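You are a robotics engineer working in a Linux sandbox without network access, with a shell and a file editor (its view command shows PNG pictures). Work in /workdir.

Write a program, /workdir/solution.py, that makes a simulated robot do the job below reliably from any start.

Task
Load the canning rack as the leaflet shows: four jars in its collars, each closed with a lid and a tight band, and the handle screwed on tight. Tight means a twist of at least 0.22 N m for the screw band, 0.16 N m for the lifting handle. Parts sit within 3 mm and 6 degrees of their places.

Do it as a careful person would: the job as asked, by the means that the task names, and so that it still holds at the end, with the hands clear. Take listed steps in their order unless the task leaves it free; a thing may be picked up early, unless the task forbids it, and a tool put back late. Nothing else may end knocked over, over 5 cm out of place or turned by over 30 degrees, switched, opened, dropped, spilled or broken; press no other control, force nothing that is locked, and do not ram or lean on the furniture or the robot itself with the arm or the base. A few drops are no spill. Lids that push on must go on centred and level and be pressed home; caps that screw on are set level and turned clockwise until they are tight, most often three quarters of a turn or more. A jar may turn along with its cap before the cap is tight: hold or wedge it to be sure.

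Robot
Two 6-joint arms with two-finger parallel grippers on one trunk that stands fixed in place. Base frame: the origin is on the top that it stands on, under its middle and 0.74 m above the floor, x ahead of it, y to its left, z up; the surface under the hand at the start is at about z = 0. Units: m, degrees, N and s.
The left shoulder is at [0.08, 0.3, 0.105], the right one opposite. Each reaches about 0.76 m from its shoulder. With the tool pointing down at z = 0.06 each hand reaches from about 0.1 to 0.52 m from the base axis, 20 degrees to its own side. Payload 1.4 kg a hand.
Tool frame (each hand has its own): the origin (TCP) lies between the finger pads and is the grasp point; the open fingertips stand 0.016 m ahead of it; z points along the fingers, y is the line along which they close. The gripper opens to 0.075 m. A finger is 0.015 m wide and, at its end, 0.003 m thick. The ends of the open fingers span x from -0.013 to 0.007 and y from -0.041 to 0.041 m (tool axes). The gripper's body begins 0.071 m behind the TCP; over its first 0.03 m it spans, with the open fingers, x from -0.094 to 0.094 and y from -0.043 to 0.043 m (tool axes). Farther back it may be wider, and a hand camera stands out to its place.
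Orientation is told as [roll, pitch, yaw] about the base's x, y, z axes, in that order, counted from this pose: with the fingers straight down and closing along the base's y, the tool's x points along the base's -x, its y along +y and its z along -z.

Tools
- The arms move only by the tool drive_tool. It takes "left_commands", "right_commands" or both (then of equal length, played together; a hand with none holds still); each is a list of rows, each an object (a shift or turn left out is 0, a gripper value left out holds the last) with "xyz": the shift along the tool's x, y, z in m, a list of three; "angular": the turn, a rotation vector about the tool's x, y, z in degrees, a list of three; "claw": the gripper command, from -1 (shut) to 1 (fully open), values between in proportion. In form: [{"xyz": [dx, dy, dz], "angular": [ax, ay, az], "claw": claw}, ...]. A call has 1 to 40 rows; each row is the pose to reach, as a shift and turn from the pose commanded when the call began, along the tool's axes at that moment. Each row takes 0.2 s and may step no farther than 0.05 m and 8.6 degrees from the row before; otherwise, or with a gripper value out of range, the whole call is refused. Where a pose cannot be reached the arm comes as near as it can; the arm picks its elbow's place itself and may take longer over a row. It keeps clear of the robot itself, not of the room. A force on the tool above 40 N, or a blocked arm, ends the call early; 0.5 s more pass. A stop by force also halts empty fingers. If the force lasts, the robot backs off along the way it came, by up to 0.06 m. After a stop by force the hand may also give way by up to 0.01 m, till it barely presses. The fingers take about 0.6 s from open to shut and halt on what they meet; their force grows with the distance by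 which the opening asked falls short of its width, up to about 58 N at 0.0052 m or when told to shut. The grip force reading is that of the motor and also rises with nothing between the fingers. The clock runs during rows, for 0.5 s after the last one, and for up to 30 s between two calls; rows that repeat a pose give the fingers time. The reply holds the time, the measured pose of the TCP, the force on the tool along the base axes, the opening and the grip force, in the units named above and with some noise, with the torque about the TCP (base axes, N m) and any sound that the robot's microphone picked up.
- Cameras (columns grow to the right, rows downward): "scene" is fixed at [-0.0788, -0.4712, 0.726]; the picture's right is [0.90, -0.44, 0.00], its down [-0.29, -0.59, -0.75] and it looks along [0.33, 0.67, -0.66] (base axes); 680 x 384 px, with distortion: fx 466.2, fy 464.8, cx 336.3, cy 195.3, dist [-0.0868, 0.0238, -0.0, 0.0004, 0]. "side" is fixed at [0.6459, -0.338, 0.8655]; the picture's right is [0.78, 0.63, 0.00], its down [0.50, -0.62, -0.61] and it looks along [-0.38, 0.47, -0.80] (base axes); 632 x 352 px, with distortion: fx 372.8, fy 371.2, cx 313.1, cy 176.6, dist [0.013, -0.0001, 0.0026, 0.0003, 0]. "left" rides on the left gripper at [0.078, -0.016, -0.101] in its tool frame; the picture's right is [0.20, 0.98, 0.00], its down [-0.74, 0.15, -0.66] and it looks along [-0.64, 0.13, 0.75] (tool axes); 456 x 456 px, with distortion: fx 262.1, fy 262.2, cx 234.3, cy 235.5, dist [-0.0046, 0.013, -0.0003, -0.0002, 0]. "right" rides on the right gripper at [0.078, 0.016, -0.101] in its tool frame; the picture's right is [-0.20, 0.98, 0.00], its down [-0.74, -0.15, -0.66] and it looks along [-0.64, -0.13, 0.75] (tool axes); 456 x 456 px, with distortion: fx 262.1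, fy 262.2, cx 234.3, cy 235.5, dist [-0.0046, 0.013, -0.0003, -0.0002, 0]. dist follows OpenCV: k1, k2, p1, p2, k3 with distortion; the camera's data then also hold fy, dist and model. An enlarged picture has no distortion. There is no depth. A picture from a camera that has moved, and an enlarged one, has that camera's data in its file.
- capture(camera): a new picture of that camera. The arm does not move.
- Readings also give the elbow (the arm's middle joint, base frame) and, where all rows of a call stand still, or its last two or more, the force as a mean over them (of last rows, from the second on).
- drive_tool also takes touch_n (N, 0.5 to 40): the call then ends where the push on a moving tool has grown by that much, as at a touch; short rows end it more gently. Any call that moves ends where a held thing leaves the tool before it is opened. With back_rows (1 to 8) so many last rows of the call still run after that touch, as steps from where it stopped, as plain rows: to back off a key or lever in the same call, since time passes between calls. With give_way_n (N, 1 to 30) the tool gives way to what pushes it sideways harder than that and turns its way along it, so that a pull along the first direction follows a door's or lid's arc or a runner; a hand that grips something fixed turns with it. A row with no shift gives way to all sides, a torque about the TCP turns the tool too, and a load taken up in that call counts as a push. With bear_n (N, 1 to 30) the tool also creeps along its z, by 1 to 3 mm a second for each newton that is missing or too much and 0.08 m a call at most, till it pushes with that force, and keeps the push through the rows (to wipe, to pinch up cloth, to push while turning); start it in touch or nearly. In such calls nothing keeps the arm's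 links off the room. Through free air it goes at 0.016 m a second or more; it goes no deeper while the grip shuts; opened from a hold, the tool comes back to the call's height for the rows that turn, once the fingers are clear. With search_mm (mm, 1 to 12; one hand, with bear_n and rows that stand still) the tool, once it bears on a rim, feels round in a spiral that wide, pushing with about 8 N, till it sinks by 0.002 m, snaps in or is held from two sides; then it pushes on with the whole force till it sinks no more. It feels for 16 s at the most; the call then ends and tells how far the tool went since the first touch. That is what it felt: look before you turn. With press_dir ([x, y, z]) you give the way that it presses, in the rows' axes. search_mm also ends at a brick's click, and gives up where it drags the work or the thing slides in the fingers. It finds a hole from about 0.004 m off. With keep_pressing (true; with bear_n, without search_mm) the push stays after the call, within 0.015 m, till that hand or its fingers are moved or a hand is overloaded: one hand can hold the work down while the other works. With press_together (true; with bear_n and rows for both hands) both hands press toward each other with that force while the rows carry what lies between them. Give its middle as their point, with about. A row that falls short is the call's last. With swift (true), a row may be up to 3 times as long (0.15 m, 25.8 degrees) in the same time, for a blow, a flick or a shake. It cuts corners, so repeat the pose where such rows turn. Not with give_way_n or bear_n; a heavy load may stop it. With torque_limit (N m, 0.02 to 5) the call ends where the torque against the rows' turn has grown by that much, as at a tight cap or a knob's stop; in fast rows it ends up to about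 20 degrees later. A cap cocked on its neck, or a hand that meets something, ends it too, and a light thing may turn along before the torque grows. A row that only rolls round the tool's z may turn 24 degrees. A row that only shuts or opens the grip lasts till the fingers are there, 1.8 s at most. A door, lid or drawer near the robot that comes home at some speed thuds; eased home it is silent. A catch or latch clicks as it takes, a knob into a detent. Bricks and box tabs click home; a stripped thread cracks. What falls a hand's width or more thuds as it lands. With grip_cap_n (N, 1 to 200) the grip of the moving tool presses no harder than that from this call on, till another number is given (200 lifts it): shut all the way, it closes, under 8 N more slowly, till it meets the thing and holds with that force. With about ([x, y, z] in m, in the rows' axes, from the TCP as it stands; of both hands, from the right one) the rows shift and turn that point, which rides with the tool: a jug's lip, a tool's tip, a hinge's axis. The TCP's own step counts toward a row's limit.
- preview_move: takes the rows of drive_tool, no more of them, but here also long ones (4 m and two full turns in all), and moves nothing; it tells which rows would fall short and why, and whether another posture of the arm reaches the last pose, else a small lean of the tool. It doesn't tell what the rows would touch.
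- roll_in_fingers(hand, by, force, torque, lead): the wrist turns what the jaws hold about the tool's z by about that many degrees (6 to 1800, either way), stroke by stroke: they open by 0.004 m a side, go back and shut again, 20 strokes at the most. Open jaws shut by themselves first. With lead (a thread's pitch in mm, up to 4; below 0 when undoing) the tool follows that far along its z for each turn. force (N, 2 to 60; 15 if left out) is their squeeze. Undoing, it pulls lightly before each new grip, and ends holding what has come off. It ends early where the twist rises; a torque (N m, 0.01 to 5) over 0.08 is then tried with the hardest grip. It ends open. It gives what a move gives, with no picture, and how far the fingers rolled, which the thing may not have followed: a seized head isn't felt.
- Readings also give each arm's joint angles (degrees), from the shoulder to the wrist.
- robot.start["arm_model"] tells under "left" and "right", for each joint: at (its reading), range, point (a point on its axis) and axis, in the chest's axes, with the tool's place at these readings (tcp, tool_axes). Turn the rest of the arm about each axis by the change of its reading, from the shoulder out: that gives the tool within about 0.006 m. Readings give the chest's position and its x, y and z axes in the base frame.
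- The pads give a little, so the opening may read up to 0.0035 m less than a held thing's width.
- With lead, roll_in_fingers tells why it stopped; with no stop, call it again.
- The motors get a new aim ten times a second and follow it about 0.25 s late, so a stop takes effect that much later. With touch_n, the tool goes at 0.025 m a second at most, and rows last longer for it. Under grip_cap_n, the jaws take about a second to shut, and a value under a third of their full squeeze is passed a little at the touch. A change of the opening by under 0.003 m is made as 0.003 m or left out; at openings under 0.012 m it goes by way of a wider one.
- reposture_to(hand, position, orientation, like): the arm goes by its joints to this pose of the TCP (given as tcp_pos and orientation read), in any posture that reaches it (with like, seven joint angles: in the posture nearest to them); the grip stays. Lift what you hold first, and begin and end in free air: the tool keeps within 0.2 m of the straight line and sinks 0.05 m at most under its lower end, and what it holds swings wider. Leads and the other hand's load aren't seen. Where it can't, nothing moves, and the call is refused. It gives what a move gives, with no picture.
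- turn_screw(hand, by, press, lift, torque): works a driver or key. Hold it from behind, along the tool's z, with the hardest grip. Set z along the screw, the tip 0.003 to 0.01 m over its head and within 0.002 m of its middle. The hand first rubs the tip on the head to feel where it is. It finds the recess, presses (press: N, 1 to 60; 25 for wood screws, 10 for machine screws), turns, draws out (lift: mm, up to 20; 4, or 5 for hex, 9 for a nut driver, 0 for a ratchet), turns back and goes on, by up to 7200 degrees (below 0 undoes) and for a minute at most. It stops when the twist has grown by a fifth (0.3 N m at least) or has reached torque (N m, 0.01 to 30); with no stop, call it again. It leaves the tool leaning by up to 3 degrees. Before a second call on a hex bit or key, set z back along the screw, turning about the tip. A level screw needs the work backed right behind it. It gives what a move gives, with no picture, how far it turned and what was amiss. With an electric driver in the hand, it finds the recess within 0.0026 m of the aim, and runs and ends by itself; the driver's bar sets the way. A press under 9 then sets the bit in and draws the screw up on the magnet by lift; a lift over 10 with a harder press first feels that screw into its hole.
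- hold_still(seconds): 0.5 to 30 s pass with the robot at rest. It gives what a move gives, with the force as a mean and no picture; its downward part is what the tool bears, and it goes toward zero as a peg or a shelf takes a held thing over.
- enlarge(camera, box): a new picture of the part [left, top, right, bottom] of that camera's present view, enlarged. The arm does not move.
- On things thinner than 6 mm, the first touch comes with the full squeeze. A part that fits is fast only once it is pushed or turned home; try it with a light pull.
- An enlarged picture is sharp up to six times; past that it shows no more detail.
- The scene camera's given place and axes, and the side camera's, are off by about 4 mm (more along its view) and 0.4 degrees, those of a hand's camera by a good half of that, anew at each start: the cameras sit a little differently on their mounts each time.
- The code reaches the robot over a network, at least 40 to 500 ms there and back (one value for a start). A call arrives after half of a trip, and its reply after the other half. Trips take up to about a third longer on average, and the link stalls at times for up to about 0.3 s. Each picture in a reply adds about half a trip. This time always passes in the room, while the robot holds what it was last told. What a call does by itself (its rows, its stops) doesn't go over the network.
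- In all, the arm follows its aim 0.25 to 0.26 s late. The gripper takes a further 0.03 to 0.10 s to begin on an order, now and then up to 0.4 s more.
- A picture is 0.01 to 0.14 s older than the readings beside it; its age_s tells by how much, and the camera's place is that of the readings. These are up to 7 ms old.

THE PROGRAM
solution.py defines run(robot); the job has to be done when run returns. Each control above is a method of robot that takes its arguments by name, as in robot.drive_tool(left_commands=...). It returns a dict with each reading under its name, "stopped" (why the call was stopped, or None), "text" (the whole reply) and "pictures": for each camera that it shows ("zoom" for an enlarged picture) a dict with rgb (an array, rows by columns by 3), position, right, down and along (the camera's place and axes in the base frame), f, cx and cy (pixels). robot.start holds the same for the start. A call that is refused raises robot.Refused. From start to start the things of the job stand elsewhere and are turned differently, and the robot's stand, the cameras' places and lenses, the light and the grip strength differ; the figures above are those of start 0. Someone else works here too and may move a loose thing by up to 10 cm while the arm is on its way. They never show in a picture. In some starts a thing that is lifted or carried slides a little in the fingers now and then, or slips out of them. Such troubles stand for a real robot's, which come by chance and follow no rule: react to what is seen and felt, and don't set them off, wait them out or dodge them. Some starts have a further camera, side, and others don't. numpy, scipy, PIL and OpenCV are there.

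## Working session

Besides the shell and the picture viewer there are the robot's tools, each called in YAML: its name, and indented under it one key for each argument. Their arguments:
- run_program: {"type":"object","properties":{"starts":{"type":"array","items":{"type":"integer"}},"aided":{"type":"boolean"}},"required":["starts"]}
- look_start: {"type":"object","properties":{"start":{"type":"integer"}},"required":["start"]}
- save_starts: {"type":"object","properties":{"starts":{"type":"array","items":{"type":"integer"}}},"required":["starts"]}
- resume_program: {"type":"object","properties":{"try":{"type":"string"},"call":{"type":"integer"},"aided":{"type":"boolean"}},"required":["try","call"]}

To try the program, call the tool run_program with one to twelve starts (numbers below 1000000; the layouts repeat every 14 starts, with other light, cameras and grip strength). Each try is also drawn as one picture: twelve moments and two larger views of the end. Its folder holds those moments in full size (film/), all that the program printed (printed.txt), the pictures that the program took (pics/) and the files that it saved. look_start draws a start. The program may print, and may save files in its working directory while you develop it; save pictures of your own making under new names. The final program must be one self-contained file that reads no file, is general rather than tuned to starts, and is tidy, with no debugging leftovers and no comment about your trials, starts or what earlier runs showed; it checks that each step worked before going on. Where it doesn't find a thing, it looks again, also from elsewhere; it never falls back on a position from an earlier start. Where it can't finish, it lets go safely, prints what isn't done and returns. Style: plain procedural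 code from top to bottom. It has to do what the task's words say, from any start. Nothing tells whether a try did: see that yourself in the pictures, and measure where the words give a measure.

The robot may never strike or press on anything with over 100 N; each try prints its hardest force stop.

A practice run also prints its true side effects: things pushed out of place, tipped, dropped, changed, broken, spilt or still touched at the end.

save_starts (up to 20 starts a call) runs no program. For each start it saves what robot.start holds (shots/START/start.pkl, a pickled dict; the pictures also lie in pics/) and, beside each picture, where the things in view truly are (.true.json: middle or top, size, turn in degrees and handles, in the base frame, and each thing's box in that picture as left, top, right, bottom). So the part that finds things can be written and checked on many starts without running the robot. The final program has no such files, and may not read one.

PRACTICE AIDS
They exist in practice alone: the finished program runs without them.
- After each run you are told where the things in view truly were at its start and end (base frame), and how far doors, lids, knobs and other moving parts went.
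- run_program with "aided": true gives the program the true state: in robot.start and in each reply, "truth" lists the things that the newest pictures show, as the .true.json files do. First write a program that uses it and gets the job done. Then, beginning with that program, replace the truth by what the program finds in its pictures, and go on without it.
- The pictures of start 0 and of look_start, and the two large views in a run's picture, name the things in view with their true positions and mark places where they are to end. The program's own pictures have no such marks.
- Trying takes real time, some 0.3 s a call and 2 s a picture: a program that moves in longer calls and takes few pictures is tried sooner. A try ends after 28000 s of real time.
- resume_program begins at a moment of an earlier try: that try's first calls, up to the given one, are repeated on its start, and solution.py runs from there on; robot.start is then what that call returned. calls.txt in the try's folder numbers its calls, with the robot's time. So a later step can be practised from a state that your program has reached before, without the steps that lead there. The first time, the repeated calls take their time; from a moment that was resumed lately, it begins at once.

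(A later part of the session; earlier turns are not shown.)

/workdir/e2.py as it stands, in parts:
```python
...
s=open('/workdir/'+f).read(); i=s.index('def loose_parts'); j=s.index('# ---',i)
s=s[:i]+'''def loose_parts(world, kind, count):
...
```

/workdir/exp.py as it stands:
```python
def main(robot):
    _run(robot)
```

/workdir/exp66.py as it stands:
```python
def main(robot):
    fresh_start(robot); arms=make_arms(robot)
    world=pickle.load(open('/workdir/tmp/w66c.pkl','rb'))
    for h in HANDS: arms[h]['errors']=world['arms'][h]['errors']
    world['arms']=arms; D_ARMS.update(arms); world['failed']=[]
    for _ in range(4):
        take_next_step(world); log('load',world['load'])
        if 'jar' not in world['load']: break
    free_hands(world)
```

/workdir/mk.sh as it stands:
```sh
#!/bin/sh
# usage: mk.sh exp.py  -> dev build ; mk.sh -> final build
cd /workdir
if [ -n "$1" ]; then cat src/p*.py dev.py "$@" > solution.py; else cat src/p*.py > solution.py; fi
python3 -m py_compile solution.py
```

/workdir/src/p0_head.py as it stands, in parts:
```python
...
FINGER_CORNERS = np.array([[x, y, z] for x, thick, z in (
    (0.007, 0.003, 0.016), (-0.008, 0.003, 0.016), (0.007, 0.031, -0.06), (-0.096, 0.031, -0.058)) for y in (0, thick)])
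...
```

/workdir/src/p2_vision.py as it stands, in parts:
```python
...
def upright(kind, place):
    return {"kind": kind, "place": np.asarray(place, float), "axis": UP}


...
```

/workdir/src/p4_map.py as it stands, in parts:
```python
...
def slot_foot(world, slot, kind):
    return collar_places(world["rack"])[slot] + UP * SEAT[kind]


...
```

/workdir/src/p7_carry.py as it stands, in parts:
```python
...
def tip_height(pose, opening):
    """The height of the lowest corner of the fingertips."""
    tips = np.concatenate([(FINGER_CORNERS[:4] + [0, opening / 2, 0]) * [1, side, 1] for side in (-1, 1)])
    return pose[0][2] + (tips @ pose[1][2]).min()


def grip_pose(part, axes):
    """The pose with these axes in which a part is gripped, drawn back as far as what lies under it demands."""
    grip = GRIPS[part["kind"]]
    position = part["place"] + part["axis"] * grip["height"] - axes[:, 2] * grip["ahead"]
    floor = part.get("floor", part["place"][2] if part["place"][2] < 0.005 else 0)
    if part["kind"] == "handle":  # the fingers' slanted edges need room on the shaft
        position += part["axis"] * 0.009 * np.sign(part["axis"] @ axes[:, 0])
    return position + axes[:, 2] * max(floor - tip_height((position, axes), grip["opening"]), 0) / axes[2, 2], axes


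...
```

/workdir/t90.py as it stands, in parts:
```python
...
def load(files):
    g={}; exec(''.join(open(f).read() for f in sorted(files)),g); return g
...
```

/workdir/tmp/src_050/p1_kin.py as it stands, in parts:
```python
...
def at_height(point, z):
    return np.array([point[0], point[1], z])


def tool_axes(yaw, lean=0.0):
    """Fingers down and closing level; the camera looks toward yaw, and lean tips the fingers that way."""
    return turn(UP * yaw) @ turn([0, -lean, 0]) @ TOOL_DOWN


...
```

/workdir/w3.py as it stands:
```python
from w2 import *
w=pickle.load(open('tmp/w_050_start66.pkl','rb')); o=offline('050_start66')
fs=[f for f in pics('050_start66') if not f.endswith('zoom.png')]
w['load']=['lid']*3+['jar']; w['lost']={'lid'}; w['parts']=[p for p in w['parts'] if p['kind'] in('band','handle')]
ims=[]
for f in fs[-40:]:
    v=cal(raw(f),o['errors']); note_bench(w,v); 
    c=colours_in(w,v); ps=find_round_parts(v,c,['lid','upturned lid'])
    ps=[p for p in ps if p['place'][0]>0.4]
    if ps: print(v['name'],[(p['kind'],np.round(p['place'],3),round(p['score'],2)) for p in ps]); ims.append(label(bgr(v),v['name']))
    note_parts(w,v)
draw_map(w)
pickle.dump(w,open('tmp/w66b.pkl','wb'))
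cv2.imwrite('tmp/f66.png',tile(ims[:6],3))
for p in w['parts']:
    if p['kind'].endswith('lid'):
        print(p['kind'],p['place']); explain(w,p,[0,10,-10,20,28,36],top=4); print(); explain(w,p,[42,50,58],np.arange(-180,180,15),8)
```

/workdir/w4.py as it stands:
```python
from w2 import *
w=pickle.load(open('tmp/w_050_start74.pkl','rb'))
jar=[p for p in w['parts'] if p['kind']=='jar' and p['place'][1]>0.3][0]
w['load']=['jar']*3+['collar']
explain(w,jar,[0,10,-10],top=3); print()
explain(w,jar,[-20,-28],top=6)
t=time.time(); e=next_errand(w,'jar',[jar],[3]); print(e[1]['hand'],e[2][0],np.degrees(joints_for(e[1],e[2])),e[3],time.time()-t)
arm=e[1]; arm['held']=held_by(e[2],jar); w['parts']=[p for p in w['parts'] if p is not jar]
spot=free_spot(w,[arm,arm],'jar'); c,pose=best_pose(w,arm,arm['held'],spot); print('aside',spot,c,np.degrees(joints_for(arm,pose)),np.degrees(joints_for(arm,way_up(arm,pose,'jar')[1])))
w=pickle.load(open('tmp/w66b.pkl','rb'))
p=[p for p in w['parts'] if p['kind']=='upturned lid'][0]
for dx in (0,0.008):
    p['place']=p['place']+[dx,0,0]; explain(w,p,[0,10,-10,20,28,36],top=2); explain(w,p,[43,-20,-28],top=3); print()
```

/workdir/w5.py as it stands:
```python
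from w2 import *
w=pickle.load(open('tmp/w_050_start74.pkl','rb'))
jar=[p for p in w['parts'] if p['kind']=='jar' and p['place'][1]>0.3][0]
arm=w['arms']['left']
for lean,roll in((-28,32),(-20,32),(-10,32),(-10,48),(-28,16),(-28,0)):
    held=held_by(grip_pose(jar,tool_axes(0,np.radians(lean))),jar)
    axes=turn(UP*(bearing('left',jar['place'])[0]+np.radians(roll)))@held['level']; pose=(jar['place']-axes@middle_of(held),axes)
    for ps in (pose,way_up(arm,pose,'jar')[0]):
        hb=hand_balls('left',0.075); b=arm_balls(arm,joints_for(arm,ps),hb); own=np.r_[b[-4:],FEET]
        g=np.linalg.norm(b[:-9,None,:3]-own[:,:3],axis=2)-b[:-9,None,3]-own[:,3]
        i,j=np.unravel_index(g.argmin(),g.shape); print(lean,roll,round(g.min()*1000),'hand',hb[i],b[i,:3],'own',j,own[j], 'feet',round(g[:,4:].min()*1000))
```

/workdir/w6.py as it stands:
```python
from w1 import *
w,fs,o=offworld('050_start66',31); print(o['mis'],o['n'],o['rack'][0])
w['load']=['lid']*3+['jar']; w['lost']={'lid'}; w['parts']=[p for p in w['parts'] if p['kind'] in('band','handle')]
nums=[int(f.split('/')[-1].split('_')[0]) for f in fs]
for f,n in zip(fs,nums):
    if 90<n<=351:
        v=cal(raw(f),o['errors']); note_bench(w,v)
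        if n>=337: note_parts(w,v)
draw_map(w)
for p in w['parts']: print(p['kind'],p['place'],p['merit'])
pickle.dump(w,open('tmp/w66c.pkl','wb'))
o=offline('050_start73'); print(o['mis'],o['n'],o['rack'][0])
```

View /workdir/runs/060_start66/film.png

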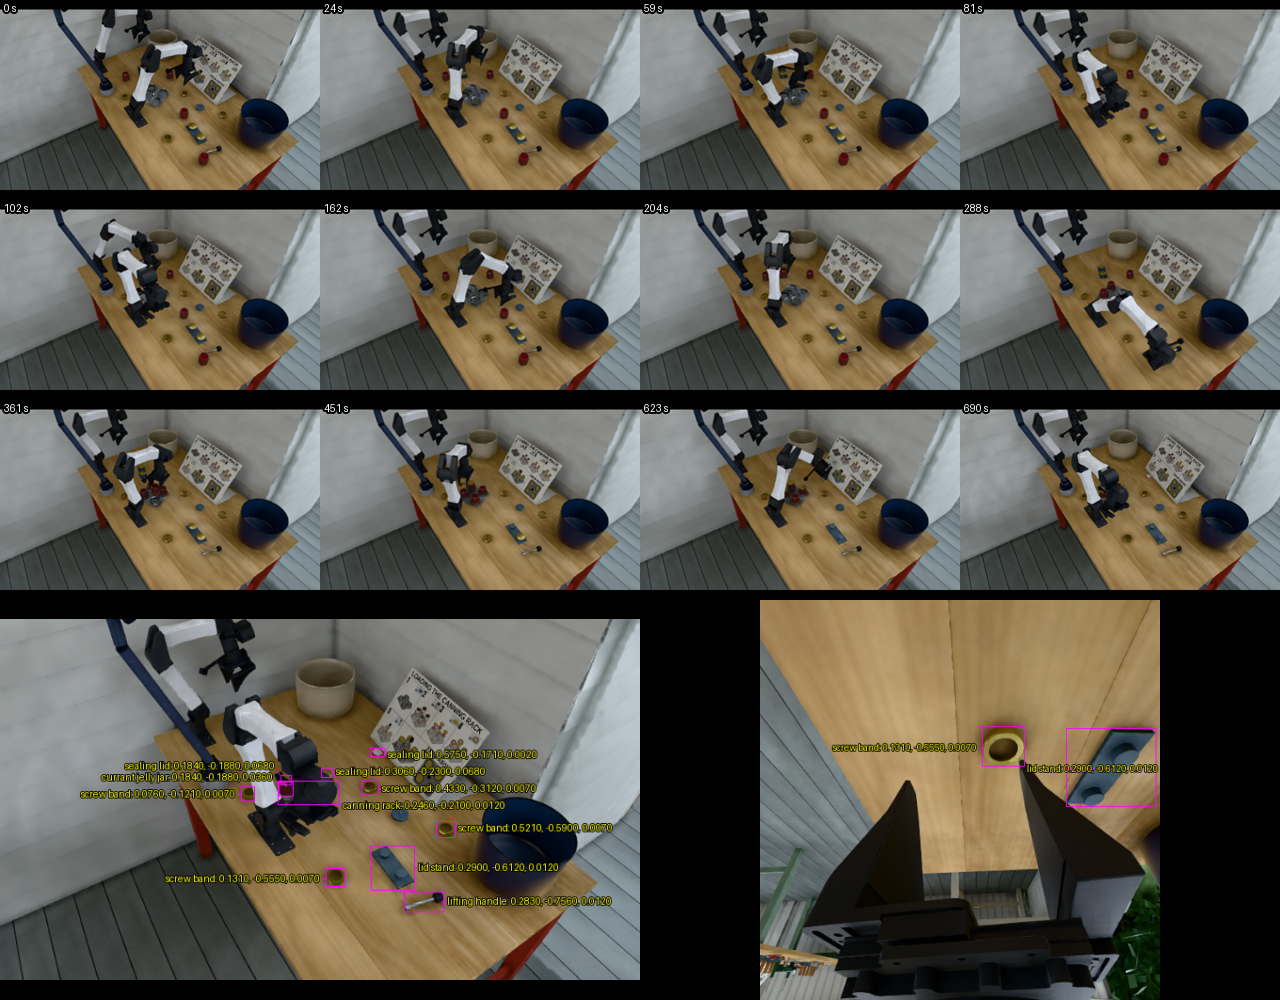

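```bash
cd /workdir && sed -n 1,97p src/p0_head.py; grep -n "FINGER_CORNERS" -r src | head; sed -n 1,106p src/p7b_pass.py
```

```text
"""Loads the canning rack as its leaflet shows: jars, lids, screw bands, then the lifting handle.

Units are metres and radians unless a name says otherwise. A pose is a pair (position, axes), the
axes being the columns of a rotation matrix. "Read" poses are those that the motors report; all
others are true poses, got from the read ones through a calibration on the rack's hole pattern.
"""
from itertools import combinations, product

import cv2
import numpy as np
from scipy import ndimage
from scipy.optimize import least_squares, linear_sum_assignment
from scipy.spatial import cKDTree
from scipy.spatial.transform import Rotation

# The robot.
HANDS = ("left", "right")
SIDE = {"left": 1, "right": -1}
BASE_X, BASE_Y = 0.06, 0.3
SHOULDER_OUT, SHOULDER_UP = 0.02, 0.105
UPPER_ARM, FOREARM, WRIST_LINK = 0.264, 0.25224, 0.0741
ELBOW_KINK = np.arctan2(0.06, 0.245)
WRIST_TO_TCP = np.array([0.044, 0.0, 0.1662])
JOINT_LOW = np.radians([-140, -42, 2, -88, -88, -118])  # a shoulder folded farther back falls over in its play
JOINT_HIGH = np.radians([140, 118, 175, 88, 88, 118])
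JOINT_STIFFNESS = np.array([160, 200, 160, 14, 12, 8.0])
SAG = np.radians([0, 1.3, 0.3, 0, 0, 0])  # how far each joint gives unread, per metre of reach
TOOL_DOWN = np.diag([-1.0, 1.0, -1.0])
CAMERA_PLACE = np.array([0.0782, -0.0162, -0.1006])
CAMERA_RIGHT = np.array([0.203, 0.9792, 0.0])
CAMERA_ALONG = np.array([-0.6425, 0.1331, 0.7546])
OPENING = 0.075
FEET = np.array([[BASE_X, side * BASE_Y + y, 0, 0.06] for side in (-1, 1) for y in (-0.07, 0, 0.07)])  # balls
OWN_POSTS = [[0, 0, 0.05, 1], [BASE_X, BASE_Y, 0.05, 0.15], [BASE_X, -BASE_Y, 0.05, 0.15]]  # x, y, radius, top
UP = np.array([0.0, 0.0, 1.0])
FINGER_CORNERS = np.array([[x, y, z] for x, thick, z in (
    (0.007, 0.003, 0.016), (-0.008, 0.003, 0.016), (0.007, 0.031, -0.06), (-0.096, 0.031, -0.058)) for y in (0, thick)])

# The rack and its parts.
HOLE_PITCH, HOLE_ROWS = 0.01262, 12
PLATE_TOP, PLATE_HALF = 0.005, 0.085
COLLAR_OFFSET, COLLAR_INNER, COLLAR_OUTER, COLLAR_TOP = 0.0458, 0.0285, 0.031, 0.0245
BOSS_RADIUS, STUD_TOP = 0.01, 0.023
PEDESTAL_TOP = 0.024
RADIUS = {"collar": 0.033, "jar": 0.028, "lid": 0.0235, "band": 0.027, "fallen jar": 0.04}
HEIGHT = {"collar": 0.025, "jar": 0.064, "lid": 0.004, "band": 0.014, "fallen jar": 0.028}  # over the foot's middle
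HANDLE_LENGTH, KNOB_MIDDLE, KNOB_RADIUS = 0.11, 0.013, 0.015
LENGTH = {"handle": HANDLE_LENGTH, "fallen jar": HEIGHT["jar"]}  # of the things that lie
SEAT = {"collar": 0.0, "jar": 0.004, "lid": 0.066, "band": 0.057, "handle": 0.012}  # height of the foot when in place
THREAD_TRAVEL = 0.005
LEAST_SCORE = {"jar": 0.3, "lid": 0.45, "band": 0.4, "handle": 0.33, "fallen jar": 0.35}

# How each part is held: how high up on it, how far ahead of the TCP, the opening beforehand, force, width.
GRIPS = {"jar": {"height": 0.04, "ahead": 0.005, "opening": 0.075, "force": 25, "width": 0.0555},
         "lid": {"height": 0.002, "ahead": 0.0105, "opening": 0.066, "force": 12, "width": 0.0455},
         "band": {"height": 0.007, "ahead": 0.0095, "opening": 0.072, "force": 25, "width": 0.053},
         "handle": {"height": 0.037, "ahead": 0.006, "opening": 0.03, "force": 30, "width": 0.009},
         "knob": {"height": 0.097, "ahead": 0.001, "opening": 0.056, "force": 30, "width": 0.029}}
GRIPS["fallen jar"] = GRIPS["jar"]
HOVER = {"jar": 0.135, "lid": 0.118, "band": 0.118, "handle": 0.118, "fallen jar": 0.125}  # the TCP's height above it

# A part that has slipped from the fingers may land upside down.
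UPTURNED = {"upturned jar": "jar", "upturned lid": "lid", "upturned band": "band"}
TURNED = {**UPTURNED, **{plain: upturned for upturned, plain in UPTURNED.items()}}
for table in (RADIUS, HEIGHT, LEAST_SCORE, GRIPS, HOVER):
    table.update({upturned: table[plain] for upturned, plain in UPTURNED.items()})

# Each part is round about an axis. Its rims: height, radius, and the range of the cosine to the line of
# sight within which the rim shows. Its flanks: height and radius at both ends.
RIMS = {"jar": [(0.059, 0.0203, -0.3, 1), (0.064, 0.02, -1, 0), (0.064, 0.0235, -0.3, 1), (0.001, 0.0275, -1, -0.3),
                (0.005, 0.0255, -1, -0.2), (0.0575, 0.0203, -1, -0.3)],
        "fallen jar": [(0.001, 0.0275, -1, 0.3), (0.005, 0.0255, -1, 0), (0.064, 0.0235, -1, 0.3),
                       (0.0575, 0.0215, -1, 0)],
        "lid": [(0.0033, 0.0235, -1, 1), (0.0043, 0.0097, -1, 1)],
        "band": [(0.014, 0.0188, -1, 1), (0.014, 0.0259, -1, 1), (0.0, 0.027, -1, -0.3)],
        "upturned jar": [(0.058, 0.0255, -1, 1), (0.062, 0.0275, -0.3, 1), (0.002, 0.023, -1, -0.6)],
        "upturned lid": [(0.002, 0.0235, -1, 1), (0.003, 0.0195, -1, 1)],
        "upturned band": [(0.014, 0.027, -1, 1), (0.014, 0.0245, -1, 1), (0.0, 0.0188, 0, 1), (0.001, 0.027, -1, -0.3)],
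        "collar": [(COLLAR_TOP, COLLAR_INNER, -1, 1), (COLLAR_TOP, COLLAR_OUTER, -1, 1)],
        "handle": [(0.0, 0.009, -1, 0), (0.014, 0.009, -1, 0), (0.11, 0.008, -1, 0)],
        "knob": [(0.0905, 0.0147, -1, 0), (0.103, 0.0147, 0, 1), (0.11, 0.0093, -1, 1)],
        "socket": [(0.0, 0.009, -1, 0), (0.014, 0.009, -1, 0.6), (0.014, 0.005, -1, 0)]}
FLANKS = {"jar": [(0.006, 0.028, 0.046, 0.028), (0.008, 0.0255, 0.045, 0.0255), (0.049, 0.025, 0.054, 0.0215)],
          "socket": [(0.001, 0.009, 0.013, 0.009), (0.018, 0.005, 0.05, 0.005)],
          "handle": [(0.001, 0.009, 0.013, 0.009), (0.018, 0.005, 0.08, 0.005), (0.085, 0.009, 0.0905, 0.0147),
                     (0.0915, 0.0147, 0.1025, 0.0147), (0.1035, 0.0147, 0.109, 0.009)]}
FLANKS["fallen jar"] = FLANKS["jar"]
FLANKS["upturned jar"] = [(0.018, 0.028, 0.058, 0.028)]

# The colours of standing parts: the colour, the rings (radius, height) that show it, and its least share of them.
COLOURS = {"jar": [("red", [(0.014, 0.055), (0.014, 0.03)], 0.4)],
           "lid": [("gold", [(0.018, 0.004), (0.015, 0.004), (0.005, 0.004)], 0.6)],
           "band": [("gold", [(0.022, 0.014), (0.023, 0.014)], 0.45)],
           "upturned jar": [("ruddy", [(0.021, 0.059), (0.012, 0.059)], 0.5)],
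           "upturned lid": [("grey", [(0.014, 0.004), (0.006, 0.004)], 0.8), ("ruddy", [(0.0218, 0.002)], 0.6)],
           "upturned band": [("gold", [(0.0255, 0.014), (0.023, 0.005)], 0.45)]}

src/p2_vision.py:233:        corners = [(FINGER_CORNERS + [0, half, 0]) * [1, side, 1] for side in (-1, 1)]
src/p0_head.py:36:FINGER_CORNERS = np.array([[x, y, z] for x, thick, z in (
src/p7_carry.py:18:    tips = np.concatenate([(FINGER_CORNERS[:4] + [0, opening / 2, 0]) * [1, side, 1] for side in (-1, 1)])


# ---------------------------------------------------------------- passing a part from hand to hand

def righted(part):
    """A part that may be upside down, told by its own foot and axis."""
    if part["kind"] not in UPTURNED:
        return part
    kind = UPTURNED[part["kind"]]
    return {**part, "kind": kind, "place": part["place"] + part["axis"] * HEIGHT[kind], "axis": -part["axis"]}


def end_of(part):
    """The name of the grip that holds a part by its upper end."""
    return "knob" if part["kind"] == "handle" else part["kind"]


def end_grip(part, toward):
    """The pose whose fingers lie along a part's axis and hold its upper end, with the camera on the side toward."""
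    grip = GRIPS[end_of(part)]
    y = unit(np.cross(-part["axis"], toward))
    axes = np.stack([np.cross(y, -part["axis"]), y, -part["axis"]], 1)
    return part["place"] + part["axis"] * grip["height"] - axes @ [-0.003, 0, min(grip["ahead"], 0.007)], axes


def end_grips(held):
    """The other hand's grips on a held part's upper end that keep clear of the holding hand, in that hand's frame."""
    giving, taking = (np.concatenate([hand_balls(hand, GRIPS[grip]["opening"]) for hand in HANDS])
                      for grip in (held["grip"], end_of(held)))
    toward, spins = (-UP, [0, 35, -35, 70, -70]) if held["kind"] == "handle" else ([0, 1, 0], [0, 180])
    grips = [end_grip(held, end_grip(held, toward)[1] @ turn(UP * spin)[:, 0]) for spin in np.radians(spins)]
    return [grip for grip in grips if ball_gap(giving, moved_balls(grip, taking)) > 0.008]


def backed(pose, by):
    return pose[0] - by * pose[1][:, 2], pose[1]


def meeting(world, giver, taker):
    """The two hands' poses for passing a part, where both arms have the most room."""
    held = righted(giver["held"])
    grips, balls = end_grips(held), hand_balls(taker["hand"], GRIPS[end_of(held)]["opening"])
    choices = []
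    places = product((0.22, 0.3, 0.38), (-0.07, 0, 0.07), (0.2, 0.26))
    attitudes = product((30, 55, 80, 105), (35, 55, 75, 95), range(60, 301, 30))
    for place, (heading, lean, twist), first in product(places, attitudes, grips[:1]):
        axes = tool_axes(-SIDE[taker["hand"]] * np.radians(heading), np.radians(lean)) @ turn(UP * np.radians(twist))
        pose = compose((np.array(place), axes), invert(first))
        room = joint_room(joints_for(giver, pose))
        for grip in grips * bool(room > 0.1):
            choices.append((min(room, joint_room(joints_for(taker, compose(pose, grip)))), pose, compose(pose, grip)))
    obstacles = [obstacles_for(world, arm, parked=True) for arm in (giver, taker)]

    def cost(choice):
        joints = [joints_for(arm, backed(pose, by))
                  for by in (0, 0.06) for arm, pose in zip((giver, taker), choice[1:])]
        giving, taking = arm_balls(giver, joints[0], tool_balls(giver)), arm_balls(taker, joints[1], balls)
        links = min(ball_gap(giving[-9:], taking), ball_gap(giving, taking[-9:]))
        lowest = min(lowest_point(giving), lowest_point(taking))
        return (crowding(world, obstacles[0], giving) + crowding(world, obstacles[1], taking)
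                + 100 * max(0.03 - links, 0) + 100 * max(0.1 - lowest, 0)
                + 10 * max(0.4 - min(map(joint_room, joints)), 0))

    best = min(sorted(choices, key=lambda choice: -choice[0])[:80], key=cost, default=None)
    if best is None or cost(best) > 6:
        raise RuntimeError(f"the hands have no room to pass the {held['kind']}")
    return best[1:]


def hand_over(world, giver, taker):
    """Pass the held part to the other hand, which takes its upper end. Returns whether that hand has it."""
    poses, end = meeting(world, giver, taker), end_of(righted(giver["held"]))
    grip = GRIPS[end]
    travel(world, giver, poses[0])
    for _ in range(3):
        if not holds(giver):
            let_slip(world, giver)
            return False
        part = righted(moved_part(tcp_pose(giver), giver["held"]))
        pose = end_grip(part, poses[1][1][:, 0])
        go_to(world, taker, backed(pose, 0.07), grip["opening"])
        slide(taker, backed(pose, 0.042))
        view = look_at(taker, part["place"] + grip["height"] * part["axis"], 0.045)
        seen = fit_part(view, {**part, "kind": end}, pose[1].T[:2], depth=end != "knob", doubt=0.01)
        part = {**seen, "kind": part["kind"]} if seen["score"] > 0.25 else part
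        pose = end_grip(part, pose[1][:, 0])
        settle(taker, backed(pose, 0.042))
        if creep(taker, pose, pose[1][:, 2], 0) < 0.006:
            settle(taker, pose, 0.001, 2)
            set_fingers(taker, 0, grip_cap_n=grip["force"])
        if holds(taker, end):
            set_fingers(giver, GRIPS[giver["held"]["grip"]]["opening"] + 0.01)
            giver["held"], taker["held"] = None, {**held_by(pose, part, end), "level": TOOL_DOWN}
            slide(giver, backed(tcp_pose(giver), 0.06))
            return True
        set_fingers(taker, grip["opening"])
        slide(taker, backed(pose, 0.07))
    set_aside(world, giver, giver)
    return False


def turn_over(world, giver):
    """Pass a part that was picked up upside down to the other hand, which sets it down the right way up."""
    taker = other_arm(world, giver)
    if hand_over(world, giver, taker):
        set_aside(world, taker, nearer_arm(world, world["rack"][0]))
```

```bash
cd /workdir && sed -n 1,24p runs/060_start66/all.txt | cut -c1-260; python3 - <<'E'
from PIL import Image
ims=[Image.open(f'runs/060_start66/pics/{n}.png').convert('RGB').resize((456,456)) for n in ('359_right','363_zoom','372_right')]
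o=Image.new('RGB',(456*3,456))
for i,m in enumerate(ims): o.paste(m,(456*i,0))
o.save('tmp/m66.png')
E
```

```text
[   4  584.1] l 7 [176.3  59.8 -32.9] -> [220.6 298.4 168.5] [-0.1, -10.3, 0.1] F [1.9, -1.1, 1.4] M [0.05, -0.05, 0.04] w 0.0749 {} 
[   6  588.8] r 16 [209.7 403.8  11.6] -> [ 454.1 -175.5  118. ] [-2.1, -40.3, -1.4] F [-2.5, -0.5, -1.6] M [0.01, 0.01, -0.04] w 0.0749 {} 
[   8  591.4] r 4 [-37.3   5.9  31.2] -> [ 504.3 -172.1  117.2] [-2.6, -40.9, -0.7] F [-3.0, -0.7, -1.2] M [0.0, -0.02, -0.01] w 0.0659 {} 
[   9  593.5] r 6 [57.3  2.7 63.6] -> [ 503.4 -170.4   33.8] [-2.2, -40.8, -1.0] F [-0.2, 0.8, 1.2] M [-0.04, 0.05, 0.0] w 0.0659 {} 
[  11  595.4] r 2 [ 1.1 -0.6  3.6] -> [ 503.9 -170.9   29. ] [-2.3, -40.6, -1.3] F [-1.1, -0.3, -0.6] M [-0.02, 0.04, 0.02] w 0.0659 {} 
[  12  596.6] r 2 [-1.1 -0.3 -0.2] -> [ 506.  -170.9   30.5] [-2.2, -40.8, -1.4] F [1.0, 0.0, -0.5] M [-0.01, 0.01, 0.02] w 0.0659 {} 
[  13  597.8] r 2 [ 0.7 -0.3 -0.3] -> [ 506.3 -171.1   31. ] [-2.0, -40.5, -1.5] F [-1.2, -0.5, 0.5] M [-0.03, -0.01, 0.04] w 0.0659 {} 
[  14  599.1] r 2 [ 1.  -0.2 -0.2] -> [ 504.5 -171.3   29.3] [-2.1, -40.4, -1.4] F [1.3, 0.7, -0.4] M [0.01, 0.0, 0.05] w 0.0659 {} 
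[  15  600.9] r 3 [10.8  0.5 13.2] -> [ 504.8 -170.9   15.1] [-2.2, -40.9, -1.3] F [-1.3, -1.1, 0.3] M [0.07, 0.0, 0.06] w 0.0659 {'touch_n': 6} 
[  16  606.1] r 2 [0. 0. 0.] -> [ 505.3 -171.2   15.4] [-2.2, -41.0, -1.4] F [1.0, 0.0, 2.0] M [0.01, 0.05, 0.02] w 0.001 {'grip_cap_n': 12} 
[  17  607.7] r 2 [0. 0. 0.] -> [ 504.6 -173.7   15.5] [-3.1, -40.8, -0.8] F [-2.1, 0.1, 1.3] M [-0.04, 0.03, 0.01] w 0.0666 {} 
[  18  610.5] r 10 [ -31.1   -6.1 -108. ] -> [ 457.  -171.8  116.8] [-2.3, -40.6, -1.1] F [1.5, 0.2, 1.6] M [-0.03, 0.06, 0.04] w 0.0666 {} 
[  21  614.9] r 3 [-12.2   2.8   8.7] -> [ 471.8 -170.8  119.1] [-2.3, -40.8, -1.3] F [-3.0, -0.3, -0.5] M [-0.02, -0.01, -0.01] w 0.0749 {} 
[  23  617.6] r 4 [-35.9   1.7  32.1] -> [ 520.1 -171.8  118.1] [-2.2, -40.9, -1.3] F [-2.1, -0.2, -0.9] M [-0.04, 0.01, -0.06] w 0.0659 {} 
[  24  619.8] r 6 [56.9  2.4 65.1] -> [ 520.4 -171.9   31.6] [-2.2, -40.9, -1.3] F [2.8, 1.1, 0.9] M [-0.05, 0.03, -0.06] w 0.0659 {} 
[  26  621.7] r 2 [-0.2 -0.3  3.3] -> [ 521.9 -171.6   29. ] [-2.5, -40.3, -1.2] F [-1.3, -0.5, -0.4] M [0.0, 0.03, -0.01] w 0.0659 {} 
[  27  622.9] r 2 [-0.5 -0.5  0.4] -> [ 522.6 -172.7   27.8] [-2.1, -40.4, -1.2] F [-0.6, 0.5, 0.2] M [0.02, 0.0, -0.01] w 0.0659 {} 
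[  28  624.2] r 2 [-0.7  0.2 -0.6] -> [ 523.1 -172.5   28.6] [-2.1, -40.5, -1.2] F [-0.4, 0.7, -0.4] M [0.01, -0.03, 0.01] w 0.0659 {} 
[  29  626.1] r 3 [11.6  0.7 13. ] -> [ 523.1 -170.6   15.1] [-2.1, -40.5, -1.0] F [-1.6, -0.4, 1.1] M [0.07, 0.01, 0.01] w 0.0659 {'touch_n': 6} 
[  30  627.4] r 2 [-0.1 -1.2 -0.3] -> [ 523.2 -171.1   15.2] [-2.0, -40.9, -1.2] F [1.9, 0.8, 1.2] M [0.03, 0.02, 0.0] w 0.0659 {} 
[  31  628.6] r 2 [-0.  -0.9 -0.4] -> [ 523.3 -172.4   15.5] [-2.3, -40.7, -1.2] F [-0.8, -0.2, 0.6] M [0.03, 0.02, 0.01] w 0.0659 {} 
[  32  631.2] r 2 [0. 0. 0.] -> [ 522.7 -173.9   15.6] [-2.3, -40.5, -1.4] F [3.1, 2.0, 0.3] M [0.04, -0.02, -0.02] w 0.0333 {'grip_cap_n': 12} 
[  33  632.7] r 2 [0. 0. 0.] -> [ 523.  -173.6   15.9] [-2.5, -40.7, -1.3] F [-3.1, 0.1, -0.3] M [0.03, -0.01, -0.02] w 0.0656 {} 
[  34  635.6] r 10 [ -30.8   -5.6 -107.6] -> [ 475.4 -173.3  117.6] [-2.8, -40.4, -0.8] F [2.0, 1.2, 1.3] M [-0.05, 0.05, 0.01] w 0.0656 {} 
```

View /workdir/tmp/m66.png

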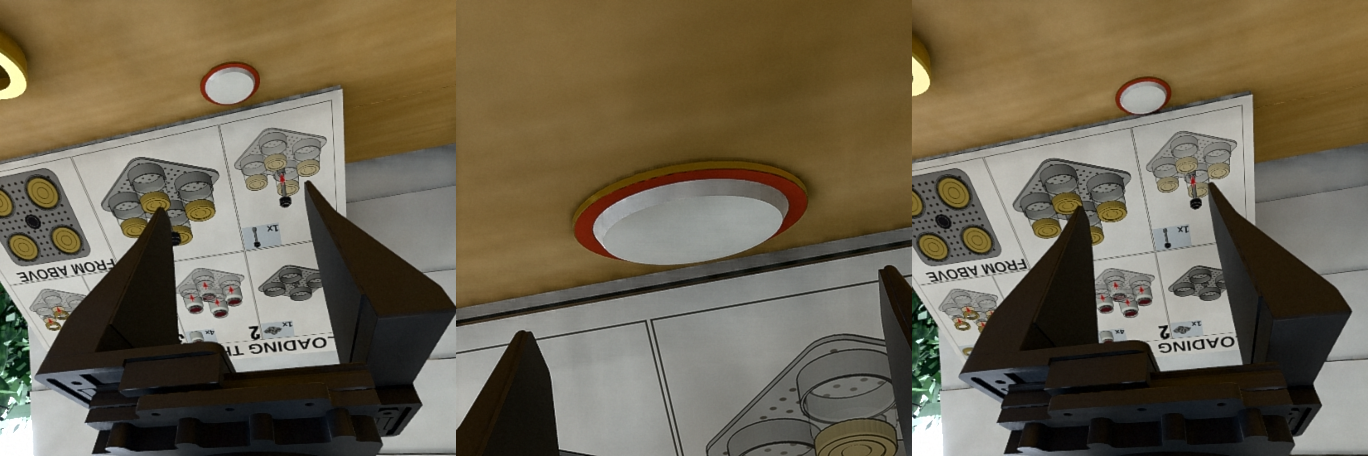

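```bash
cd /workdir && python3 - <<'E'
p='src/p7_carry.py'; s=open(p).read()
old='''    return position + axes[:, 2] * max(floor - tip_height((position, axes), grip["opening"]), 0) / axes[2, 2], axes
'''
new='''    too_low = max(floor - tip_height((position, axes), grip["opening"]), 0)
    if too_low and part["kind"].endswith("lid"):  # only the lowest bit of a slanted fingertip meets so flat a rim
        edge = np.linspace(FINGER_CORNERS[0], FINGER_CORNERS[2], 16) @ axes.T
        touching = edge[edge[:, 2] < edge[:, 2].min() + 0.0015].mean(0)
        return at_height(part["place"] - touching, position[2] + too_low), axes
    return position + axes[:, 2] * too_low / axes[2, 2], axes
'''
assert s.count(old)==1; open(p,'w').write(s.replace(old,new))
E
./mk.sh && python3 - <<'E'
import numpy as np, solution as S
for k,z in (('upturned lid',0),('lid',0),('lid',0.024)):
  for lean in (0,10,-10,20,36,43):
    p=S.grip_pose(S.upright(k,np.array([0.3,0,z])),S.tool_axes(0,np.radians(lean)))
    print(k,z,lean,np.round(p[0]*1000,1),round(S.tip_height(p,0.066)*1000,1))
E
./mk.sh exp66.py
```

```text
upturned lid 0 0 [299.5   0.   16. ] 0.0
upturned lid 0 10 [300.2   0.   17. ] 0.0
upturned lid 0 -10 [298.8   0.   17.1] 0.0
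upturned lid 0 20 [299.2   0.   17.4] 0.0
upturned lid 0 36 [295.4   0.   17.1] 0.0
upturned lid 0 43 [293.5   0.   16.5] 0.0
lid 0 0 [299.5   0.   16. ] 0.0
lid 0 10 [300.2   0.   17. ] 0.0
lid 0 -10 [298.8   0.   17.1] 0.0
lid 0 20 [299.2   0.   17.4] 0.0
lid 0 36 [295.4   0.   17.1] 0.0
lid 0 43 [293.5   0.   16.5] 0.0
lid 0.024 0 [300.    0.   36.5] 20.5
lid 0.024 10 [298.2   0.   36.3] 19.4
lid 0.024 -10 [301.8   0.   36.3] 19.2
lid 0.024 20 [296.4   0.   35.9] 18.4
lid 0.024 36 [293.8   0.   34.5] 17.4
lid 0.024 43 [292.8   0.   33.7] 17.2
```

resume_program:
  try: "050_start66"
  call: 305

```text
start 66: the program ran to its end; ended at 757 s after 94 calls; force stops 0; side effects: none; picture: runs/061_start66/film.png
truly, at the start (base frame, m): canning rack middle [0.246, -0.21, 0.012], turned -154.0 degrees; currant jelly jar middle [0.448, -0.111, 0.032], turned -121.0 degrees; sealing lid middle [0.323, 0.091, 0.026], turned -112.0 degrees; currant jelly jar middle [0.167, 0.043, 0.032], turned 127.0 degrees; currant jelly jar middle [0.308, -0.469, 0.032], turned 15.0 degrees; sealing lid middle [0.294, -0.571, 0.026], turned -95.0 degrees; currant jelly jar middle [0.205, -0.776, 0.032], turned 83.0 degrees; sealing lid middle [0.286, -0.654, 0.026], turned -95.0 degrees; lifting handle middle [0.283, -0.756, 0.012], turned -111.0 degrees; screw band middle [0.076, -0.121, 0.007], turned -116.0 degrees; screw band middle [0.433, -0.312, 0.007], turned -27.0 degrees; screw band middle [0.131, -0.555, 0.007], turned 111.0 degrees; screw band middle [0.521, -0.59, 0.007], turned 15.0 degrees; handle stand middle [0.44, -0.465, 0.011], turned -90.0 degrees; stoneware crock middle [0.585, 0.2, 0.076], turned -90.0 degrees; canning leaflet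 middle [0.639, -0.295, 0.133], turned -90.0 degrees
truly, at the end (base frame, m): canning rack middle [0.246, -0.21, 0.012], turned -154.0 degrees; currant jelly jar middle [0.224, -0.271, 0.036], turned 143.0 degrees; sealing lid middle [0.307, -0.23, 0.072], turned 149.0 degrees; currant jelly jar middle [0.184, -0.188, 0.036], turned -3.0 degrees; sealing lid middle [0.184, -0.188, 0.068], turned 157.0 degrees; currant jelly jar middle [0.267, -0.149, 0.036], turned 91.0 degrees; sealing lid middle [0.267, -0.149, 0.068], turned -12.0 degrees; currant jelly jar middle [0.307, -0.231, 0.036], turned -110.0 degrees; sealing lid middle [0.306, -0.231, 0.068], turned -136.0 degrees; lifting handle middle [0.283, -0.756, 0.012], turned -111.0 degrees; screw band middle [0.076, -0.121, 0.007], turned -116.0 degrees; screw band middle [0.433, -0.312, 0.007], turned -27.0 degrees; screw band middle [0.131, -0.555, 0.007], turned 111.0 degrees; screw band middle [0.521, -0.59, 0.007], turned 15.0 degrees; lid stand middle [0.29, -0.612, 0.012], turned -95.0 degrees; lid stand middle [0.307, 0.052, 0.012], turned -112.0 degrees
```

```bash
cd /workdir; cat runs/061_start66/log.txt | cut -c1-200; cat runs/061_start66/printed.txt; grep -n "load" w1.py w2.py w3.py w4.py w5.py w6.py off.py | head -20; python3 - <<'E'
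import pickle,numpy as np, solution as S
w=pickle.load(open('tmp/w66c.pkl','rb'))
for s in range(4): print(s,np.round(S.slot_foot(w,s,'jar'),3),w['load'][s])
E
```

```text
[   3  580.2] CKPT 3 ['lid', 'lid', 'lid', 'jar']
[   5  584.2]   guard True 0.004 r [ 509.9 -175.1   16.5] q [ 19.  24. 109.   9.  15.  16.] lean 43
[   5  584.2] errand upturned lid [ 516.4 -175.2    0. ] r [ 509.9 -175.1   16.5] q [ 19.  24. 109.   9.  15.  16.] lean 43 slot None cpu 1.8
[  10  593.6]   fit upturned lid@[ 517.5 -170.2    0. ] sc 0.46 moved [0.8 1.9 0. ]
[  10  593.6]   fit upturned lid@[ 518.7 -170.5   -0.5] sc 0.47 moved [ 2.   1.6 -0.5]
[  10  593.6]   fit lid@[ 514.5 -169.     0. ] sc 0.40 moved [-2.3  3.1  0. ]
[  10  593.6]   fit lid@[ 519.2 -170.6   -2. ] sc 0.52 moved [ 2.4  1.5 -2. ]
[  17  606.6] pick_up True r [ 463.1 -170.7  118.1] q [ 22.   8. 105.  29.  17.  18.] lean 43 F [3.1, 0.8, 1.4] M [0.01, 0.0, 0.04] w 0.0454 g 15.7
[  17  606.6] set_aside
[  17  606.6]     carry [[204.0, -64.0], [143.0, 26.0], [110.0, 90.0], [50.0, 129.0], [-24.0, 146.0]]
[  19  612.1]   lower to r [177.4 -31.   16.5] q [ 65. -14. 151.   3.   0.  -0.] lean 43
[  25  621.5]   left -1.2 r [177.7 -29.1  15.2] q [ 65. -14. 152.   2.   0.   0.] lean 43 F [0.1, -0.5, -0.5] M [0.05, -0.03, 0.02] w 0.0454 g 16.1
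[  28  625.8] load ['lid', 'lid', 'lid', 'jar']
[  28  625.8] CKPT 28 ['lid', 'lid', 'lid', 'jar']
[  28  625.8] errand upturned lid [180.9 -23.6   0. ] r [180.7 -24.1  16. ] q [ 65.  21. 105.  57.   2.  -0.] lean 0 slot 3 cpu 1.3
[  33  635.4]   fit upturned lid@[181.  -23.3   0. ] sc 0.84 moved [0.3 1.4 0. ]
[  33  635.4]   fit upturned lid@[181.4 -22.9  -0.9] sc 0.90 moved [ 0.6  1.8 -0.9]
[  33  635.4]   fit lid@[180.7 -23.6   0. ] sc 0.44 moved [0.  1.1 0. ]
[  33  635.4]   fit lid@[181.4 -22.8  -2. ] sc 0.64 moved [ 0.6  1.8 -2. ]
[  38  645.3] pick_up True r [180.1 -24.2 115.9] q [65. 17. 87. 79.  2. -0.] lean 0 F [-0.7, -1.2, -2.6] M [-0.01, 0.0, -0.01] w 0.0454 g 15.3
[  38  645.3]   meeting ('r [296.8 -91.  259.9] q [ 12. -26. 133.  -4. -61.  22.] lean 85', 'l [305.  -71.6 257. ] q [-39.   2. 131. -57.  65.  47.] lean 95') cpu 1.0
[  38  645.3]     carry [[16.0, 181.0], [101.0, 80.0]]
[  42  658.0]   fit lid@[299.8 -79.7 261.8] sc 0.75 ax [0.256, 0.963, -0.087] moved [-0.1 -3.   0.2]
[  51  673.6] hand_over True l [304.6 -71.9 259.6] q [-39.   1. 131. -57.  65.  47.] lean 95 F [-0.1, -0.4, -1.2] M [0.02, 0.01, -0.04] w 0.0454 g 16.6
[  51  673.6] CKPT 51 ['lid', 'lid', 'lid', 'jar']
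[  51  673.6] set_aside
[  52  679.0]     carry [[103.0, 98.0], [84.0, 243.0], [-8.0, 229.0]]
[  54  686.9]   lower to l [149.1   2.9   9. ] q [-74.  23. 103.  52.   1.  -1.] lean 0
[  61  697.2]   left 9.7 l [148.8   3.5  18.7] q [-74.  22. 103.  54.   1.  -1.] lean 0 F [0.3, -1.6, 1.3] M [0.0, 0.01, 0.04] w 0.0454 g 16.4
[  64  700.9] load ['lid', 'lid', 'lid', 'jar']
[  64  700.9] CKPT 64 ['lid', 'lid', 'lid', 'jar']
[  64  700.9] errand lid [148.2   1.1  -0. ] r [148.1   0.6  16. ] q [ 73.  23. 102.  58.   2.  -0.] lean 0 slot 3 cpu 1.4
[  70  717.5]   fit lid@[147.4 -11.6  24. ] sc 0.25 moved [ 1.1 -3.4  0. ]
[  70  717.5]   fit lid@[147.9  -7.5  17.9] sc 0.40 moved [ 1.5  0.7 -6.1]
[  70  717.5]   fit upturned lid@[145.6 -12.1  24. ] sc 0.39 moved [-0.8 -3.9  0. ]
[  70  717.5]   fit upturned lid@[148.2  -7.1  17.8] sc 0.35 moved [ 1.8  1.1 -6.2]
[  70  717.5]   fit lid@[152.    0.2   0. ] sc 0.73 moved [-0.6 -1.3  0. ]
[  77  730.3] pick_up True r [152.    0.2 114.3] q [72. 20. 84. 80.  2. -1.] lean 0 F [-0.3, 0.5, -1.6] M [0.0, -0.02, -0.03] w 0.0461 g 10.9
[  77  730.3]     carry [[3.0, 215.0], [-17.0, 193.0], [41.0, -110.0]]
[  79  734.3]   track_rack [ 250.4 -207.4    0. ] 
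[  80  734.3]   fit jar@[ 311.6 -227.5    4. ] sc 0.35 moved [0.2 1.6 0. ]
[  81  737.1]   held [-0.5  0.  16. ]
[  82  737.1]     fit lid@[ 313.7 -230.3  106.6] sc 0.53 moved [ 0.9 -0.7 -0.3]
[  82  737.1]     fit lid@[ 312.5 -230.1  108.2] sc 0.54 ax [0.026, 0.005, 1.0] moved [ 1.7  0.  -2.6]
[  82  737.1]     fit lid@[ 313.7 -230.3  106.6] sc 0.53 moved [ 0.9 -0.7 -0.3]
[  82  737.1]   held [-1.1 -0.9 16.3]
[  83  739.5]   lower to r [ 310.3 -226.9   82.3] q [ 16.  10. 104.  69.   2.   1.] lean 0
[  90  749.2]   left 3.2 r [ 310.1 -226.7   85.5] q [ 16.  10. 103.  70.   2.   1.] lean 0 F [-0.6, -0.2, -0.2] M [-0.02, 0.0, 0.02] w 0.0461 g 11.2
[  93  752.3]     fit lid@[ 311.2 -226.8   69.4] sc 0.69 moved [-1.5  0.7  3.4]
[  93  752.3]   sits True
[  93  752.3] put_in_slot True
[  93  752.3] load ['lid', 'lid', 'lid', 'lid']
[  94  756.9] END
w1.py:3:def offworld(d,upto=60,load=None):
w1.py:12:    w={"arms":arms,"rack":o['rack'],"calibrated":True,"views":[],"chroma":o['chroma'],"parts":[],"bare":nothing>0,"to_tall":nothing,"to_low":nothing,"to_pot":nothing,"walls":(-1,1),"failed":[],"load":["collar"]*4,"handle_on":False,"tight":set(),"lost":set(),"searches":0}
w2.py:19:    w=pickle.load(open('tmp/w_050_start74.pkl','rb'))
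w2.py:21:    w['load']=['jar']*3+['collar']
w3.py:2:w=pickle.load(open('tmp/w_050_start66.pkl','rb')); o=offline('050_start66')
w3.py:4:w['load']=['lid']*3+['jar']; w['lost']={'lid'}; w['parts']=[p for p in w['parts'] if p['kind'] in('band','handle')]
w4.py:2:w=pickle.load(open('tmp/w_050_start74.pkl','rb'))
w4.py:4:w['load']=['jar']*3+['collar']
w4.py:10:w=pickle.load(open('tmp/w66b.pkl','rb'))
w5.py:2:w=pickle.load(open('tmp/w_050_start74.pkl','rb'))
w6.py:3:w['load']=['lid']*3+['jar']; w['lost']={'lid'}; w['parts']=[p for p in w['parts'] if p['kind'] in('band','handle')]
off.py:9:    j=json.load(open(f[:-3]+'json')); j['rgb']=np.array(Image.open(f).convert('RGB')); h=h or f.split('_')[-1][:-4]
off.py:15:    if os.path.exists(cache): return pickle.load(open(cache,'rb'))
0 [ 0.3 -0.1  0. ] lid
1 [ 0.2 -0.2  0. ] lid
2 [ 0.2 -0.3  0. ] lid
3 [ 0.3 -0.2  0. ] jar
```

View /workdir/runs/061_start66/film.png

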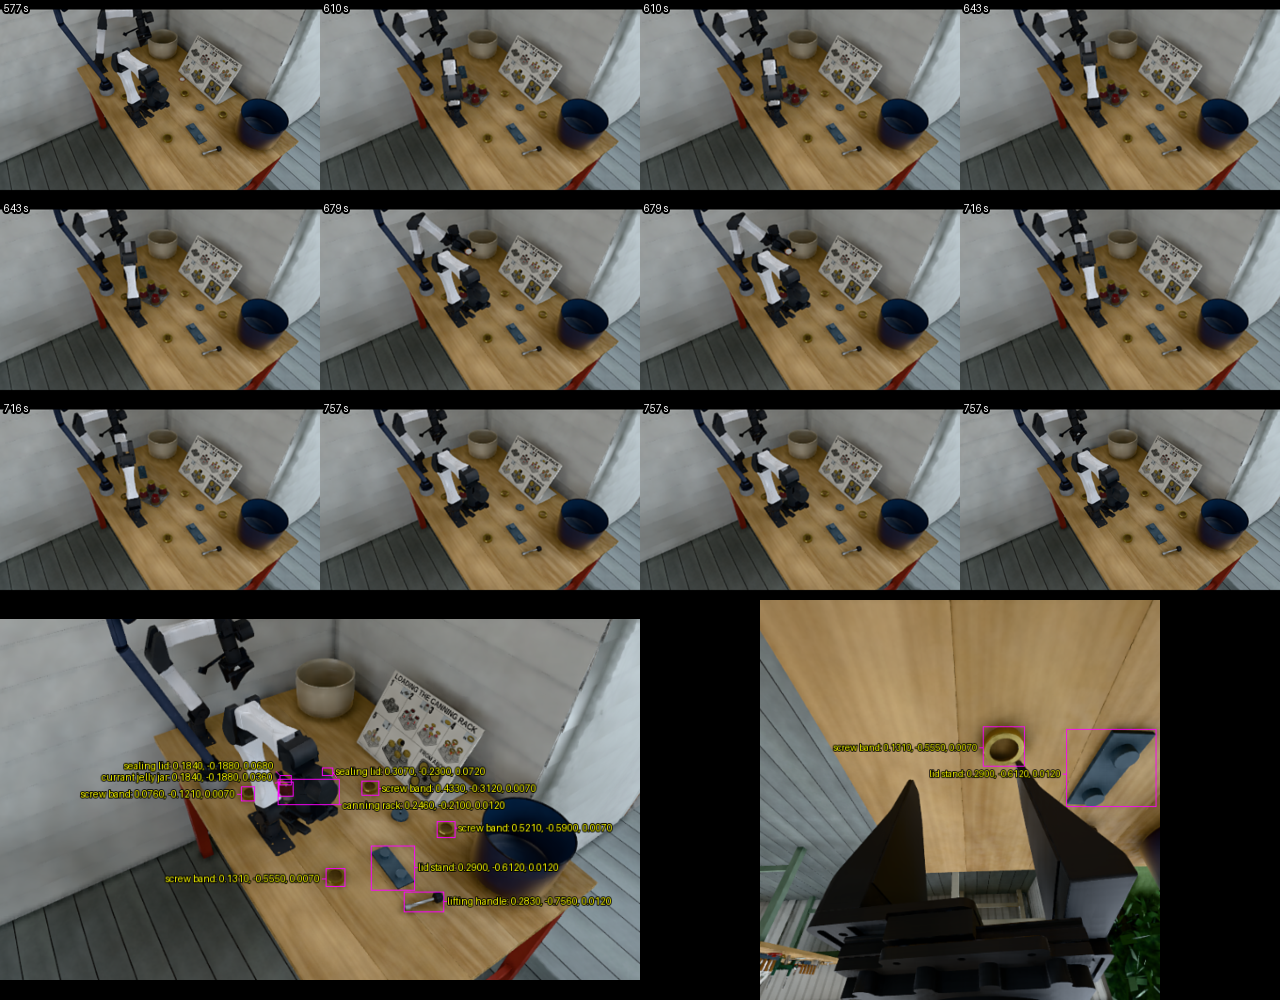

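```bash
cd /workdir && ./mk.sh && rm -rf tmp/src_062 && cp -r src tmp/src_062 && cp solution.py tmp/solution_062.py && grep -n "DEV\|pickle\|open(\|truth" solution.py; awk 'length>120' solution.py | wc -l; wc -l solution.py; python3 -m pyflakes solution.py 2>&1 | head
```

```text
0
2301 solution.py
python3.13: No module named pyflakes
```

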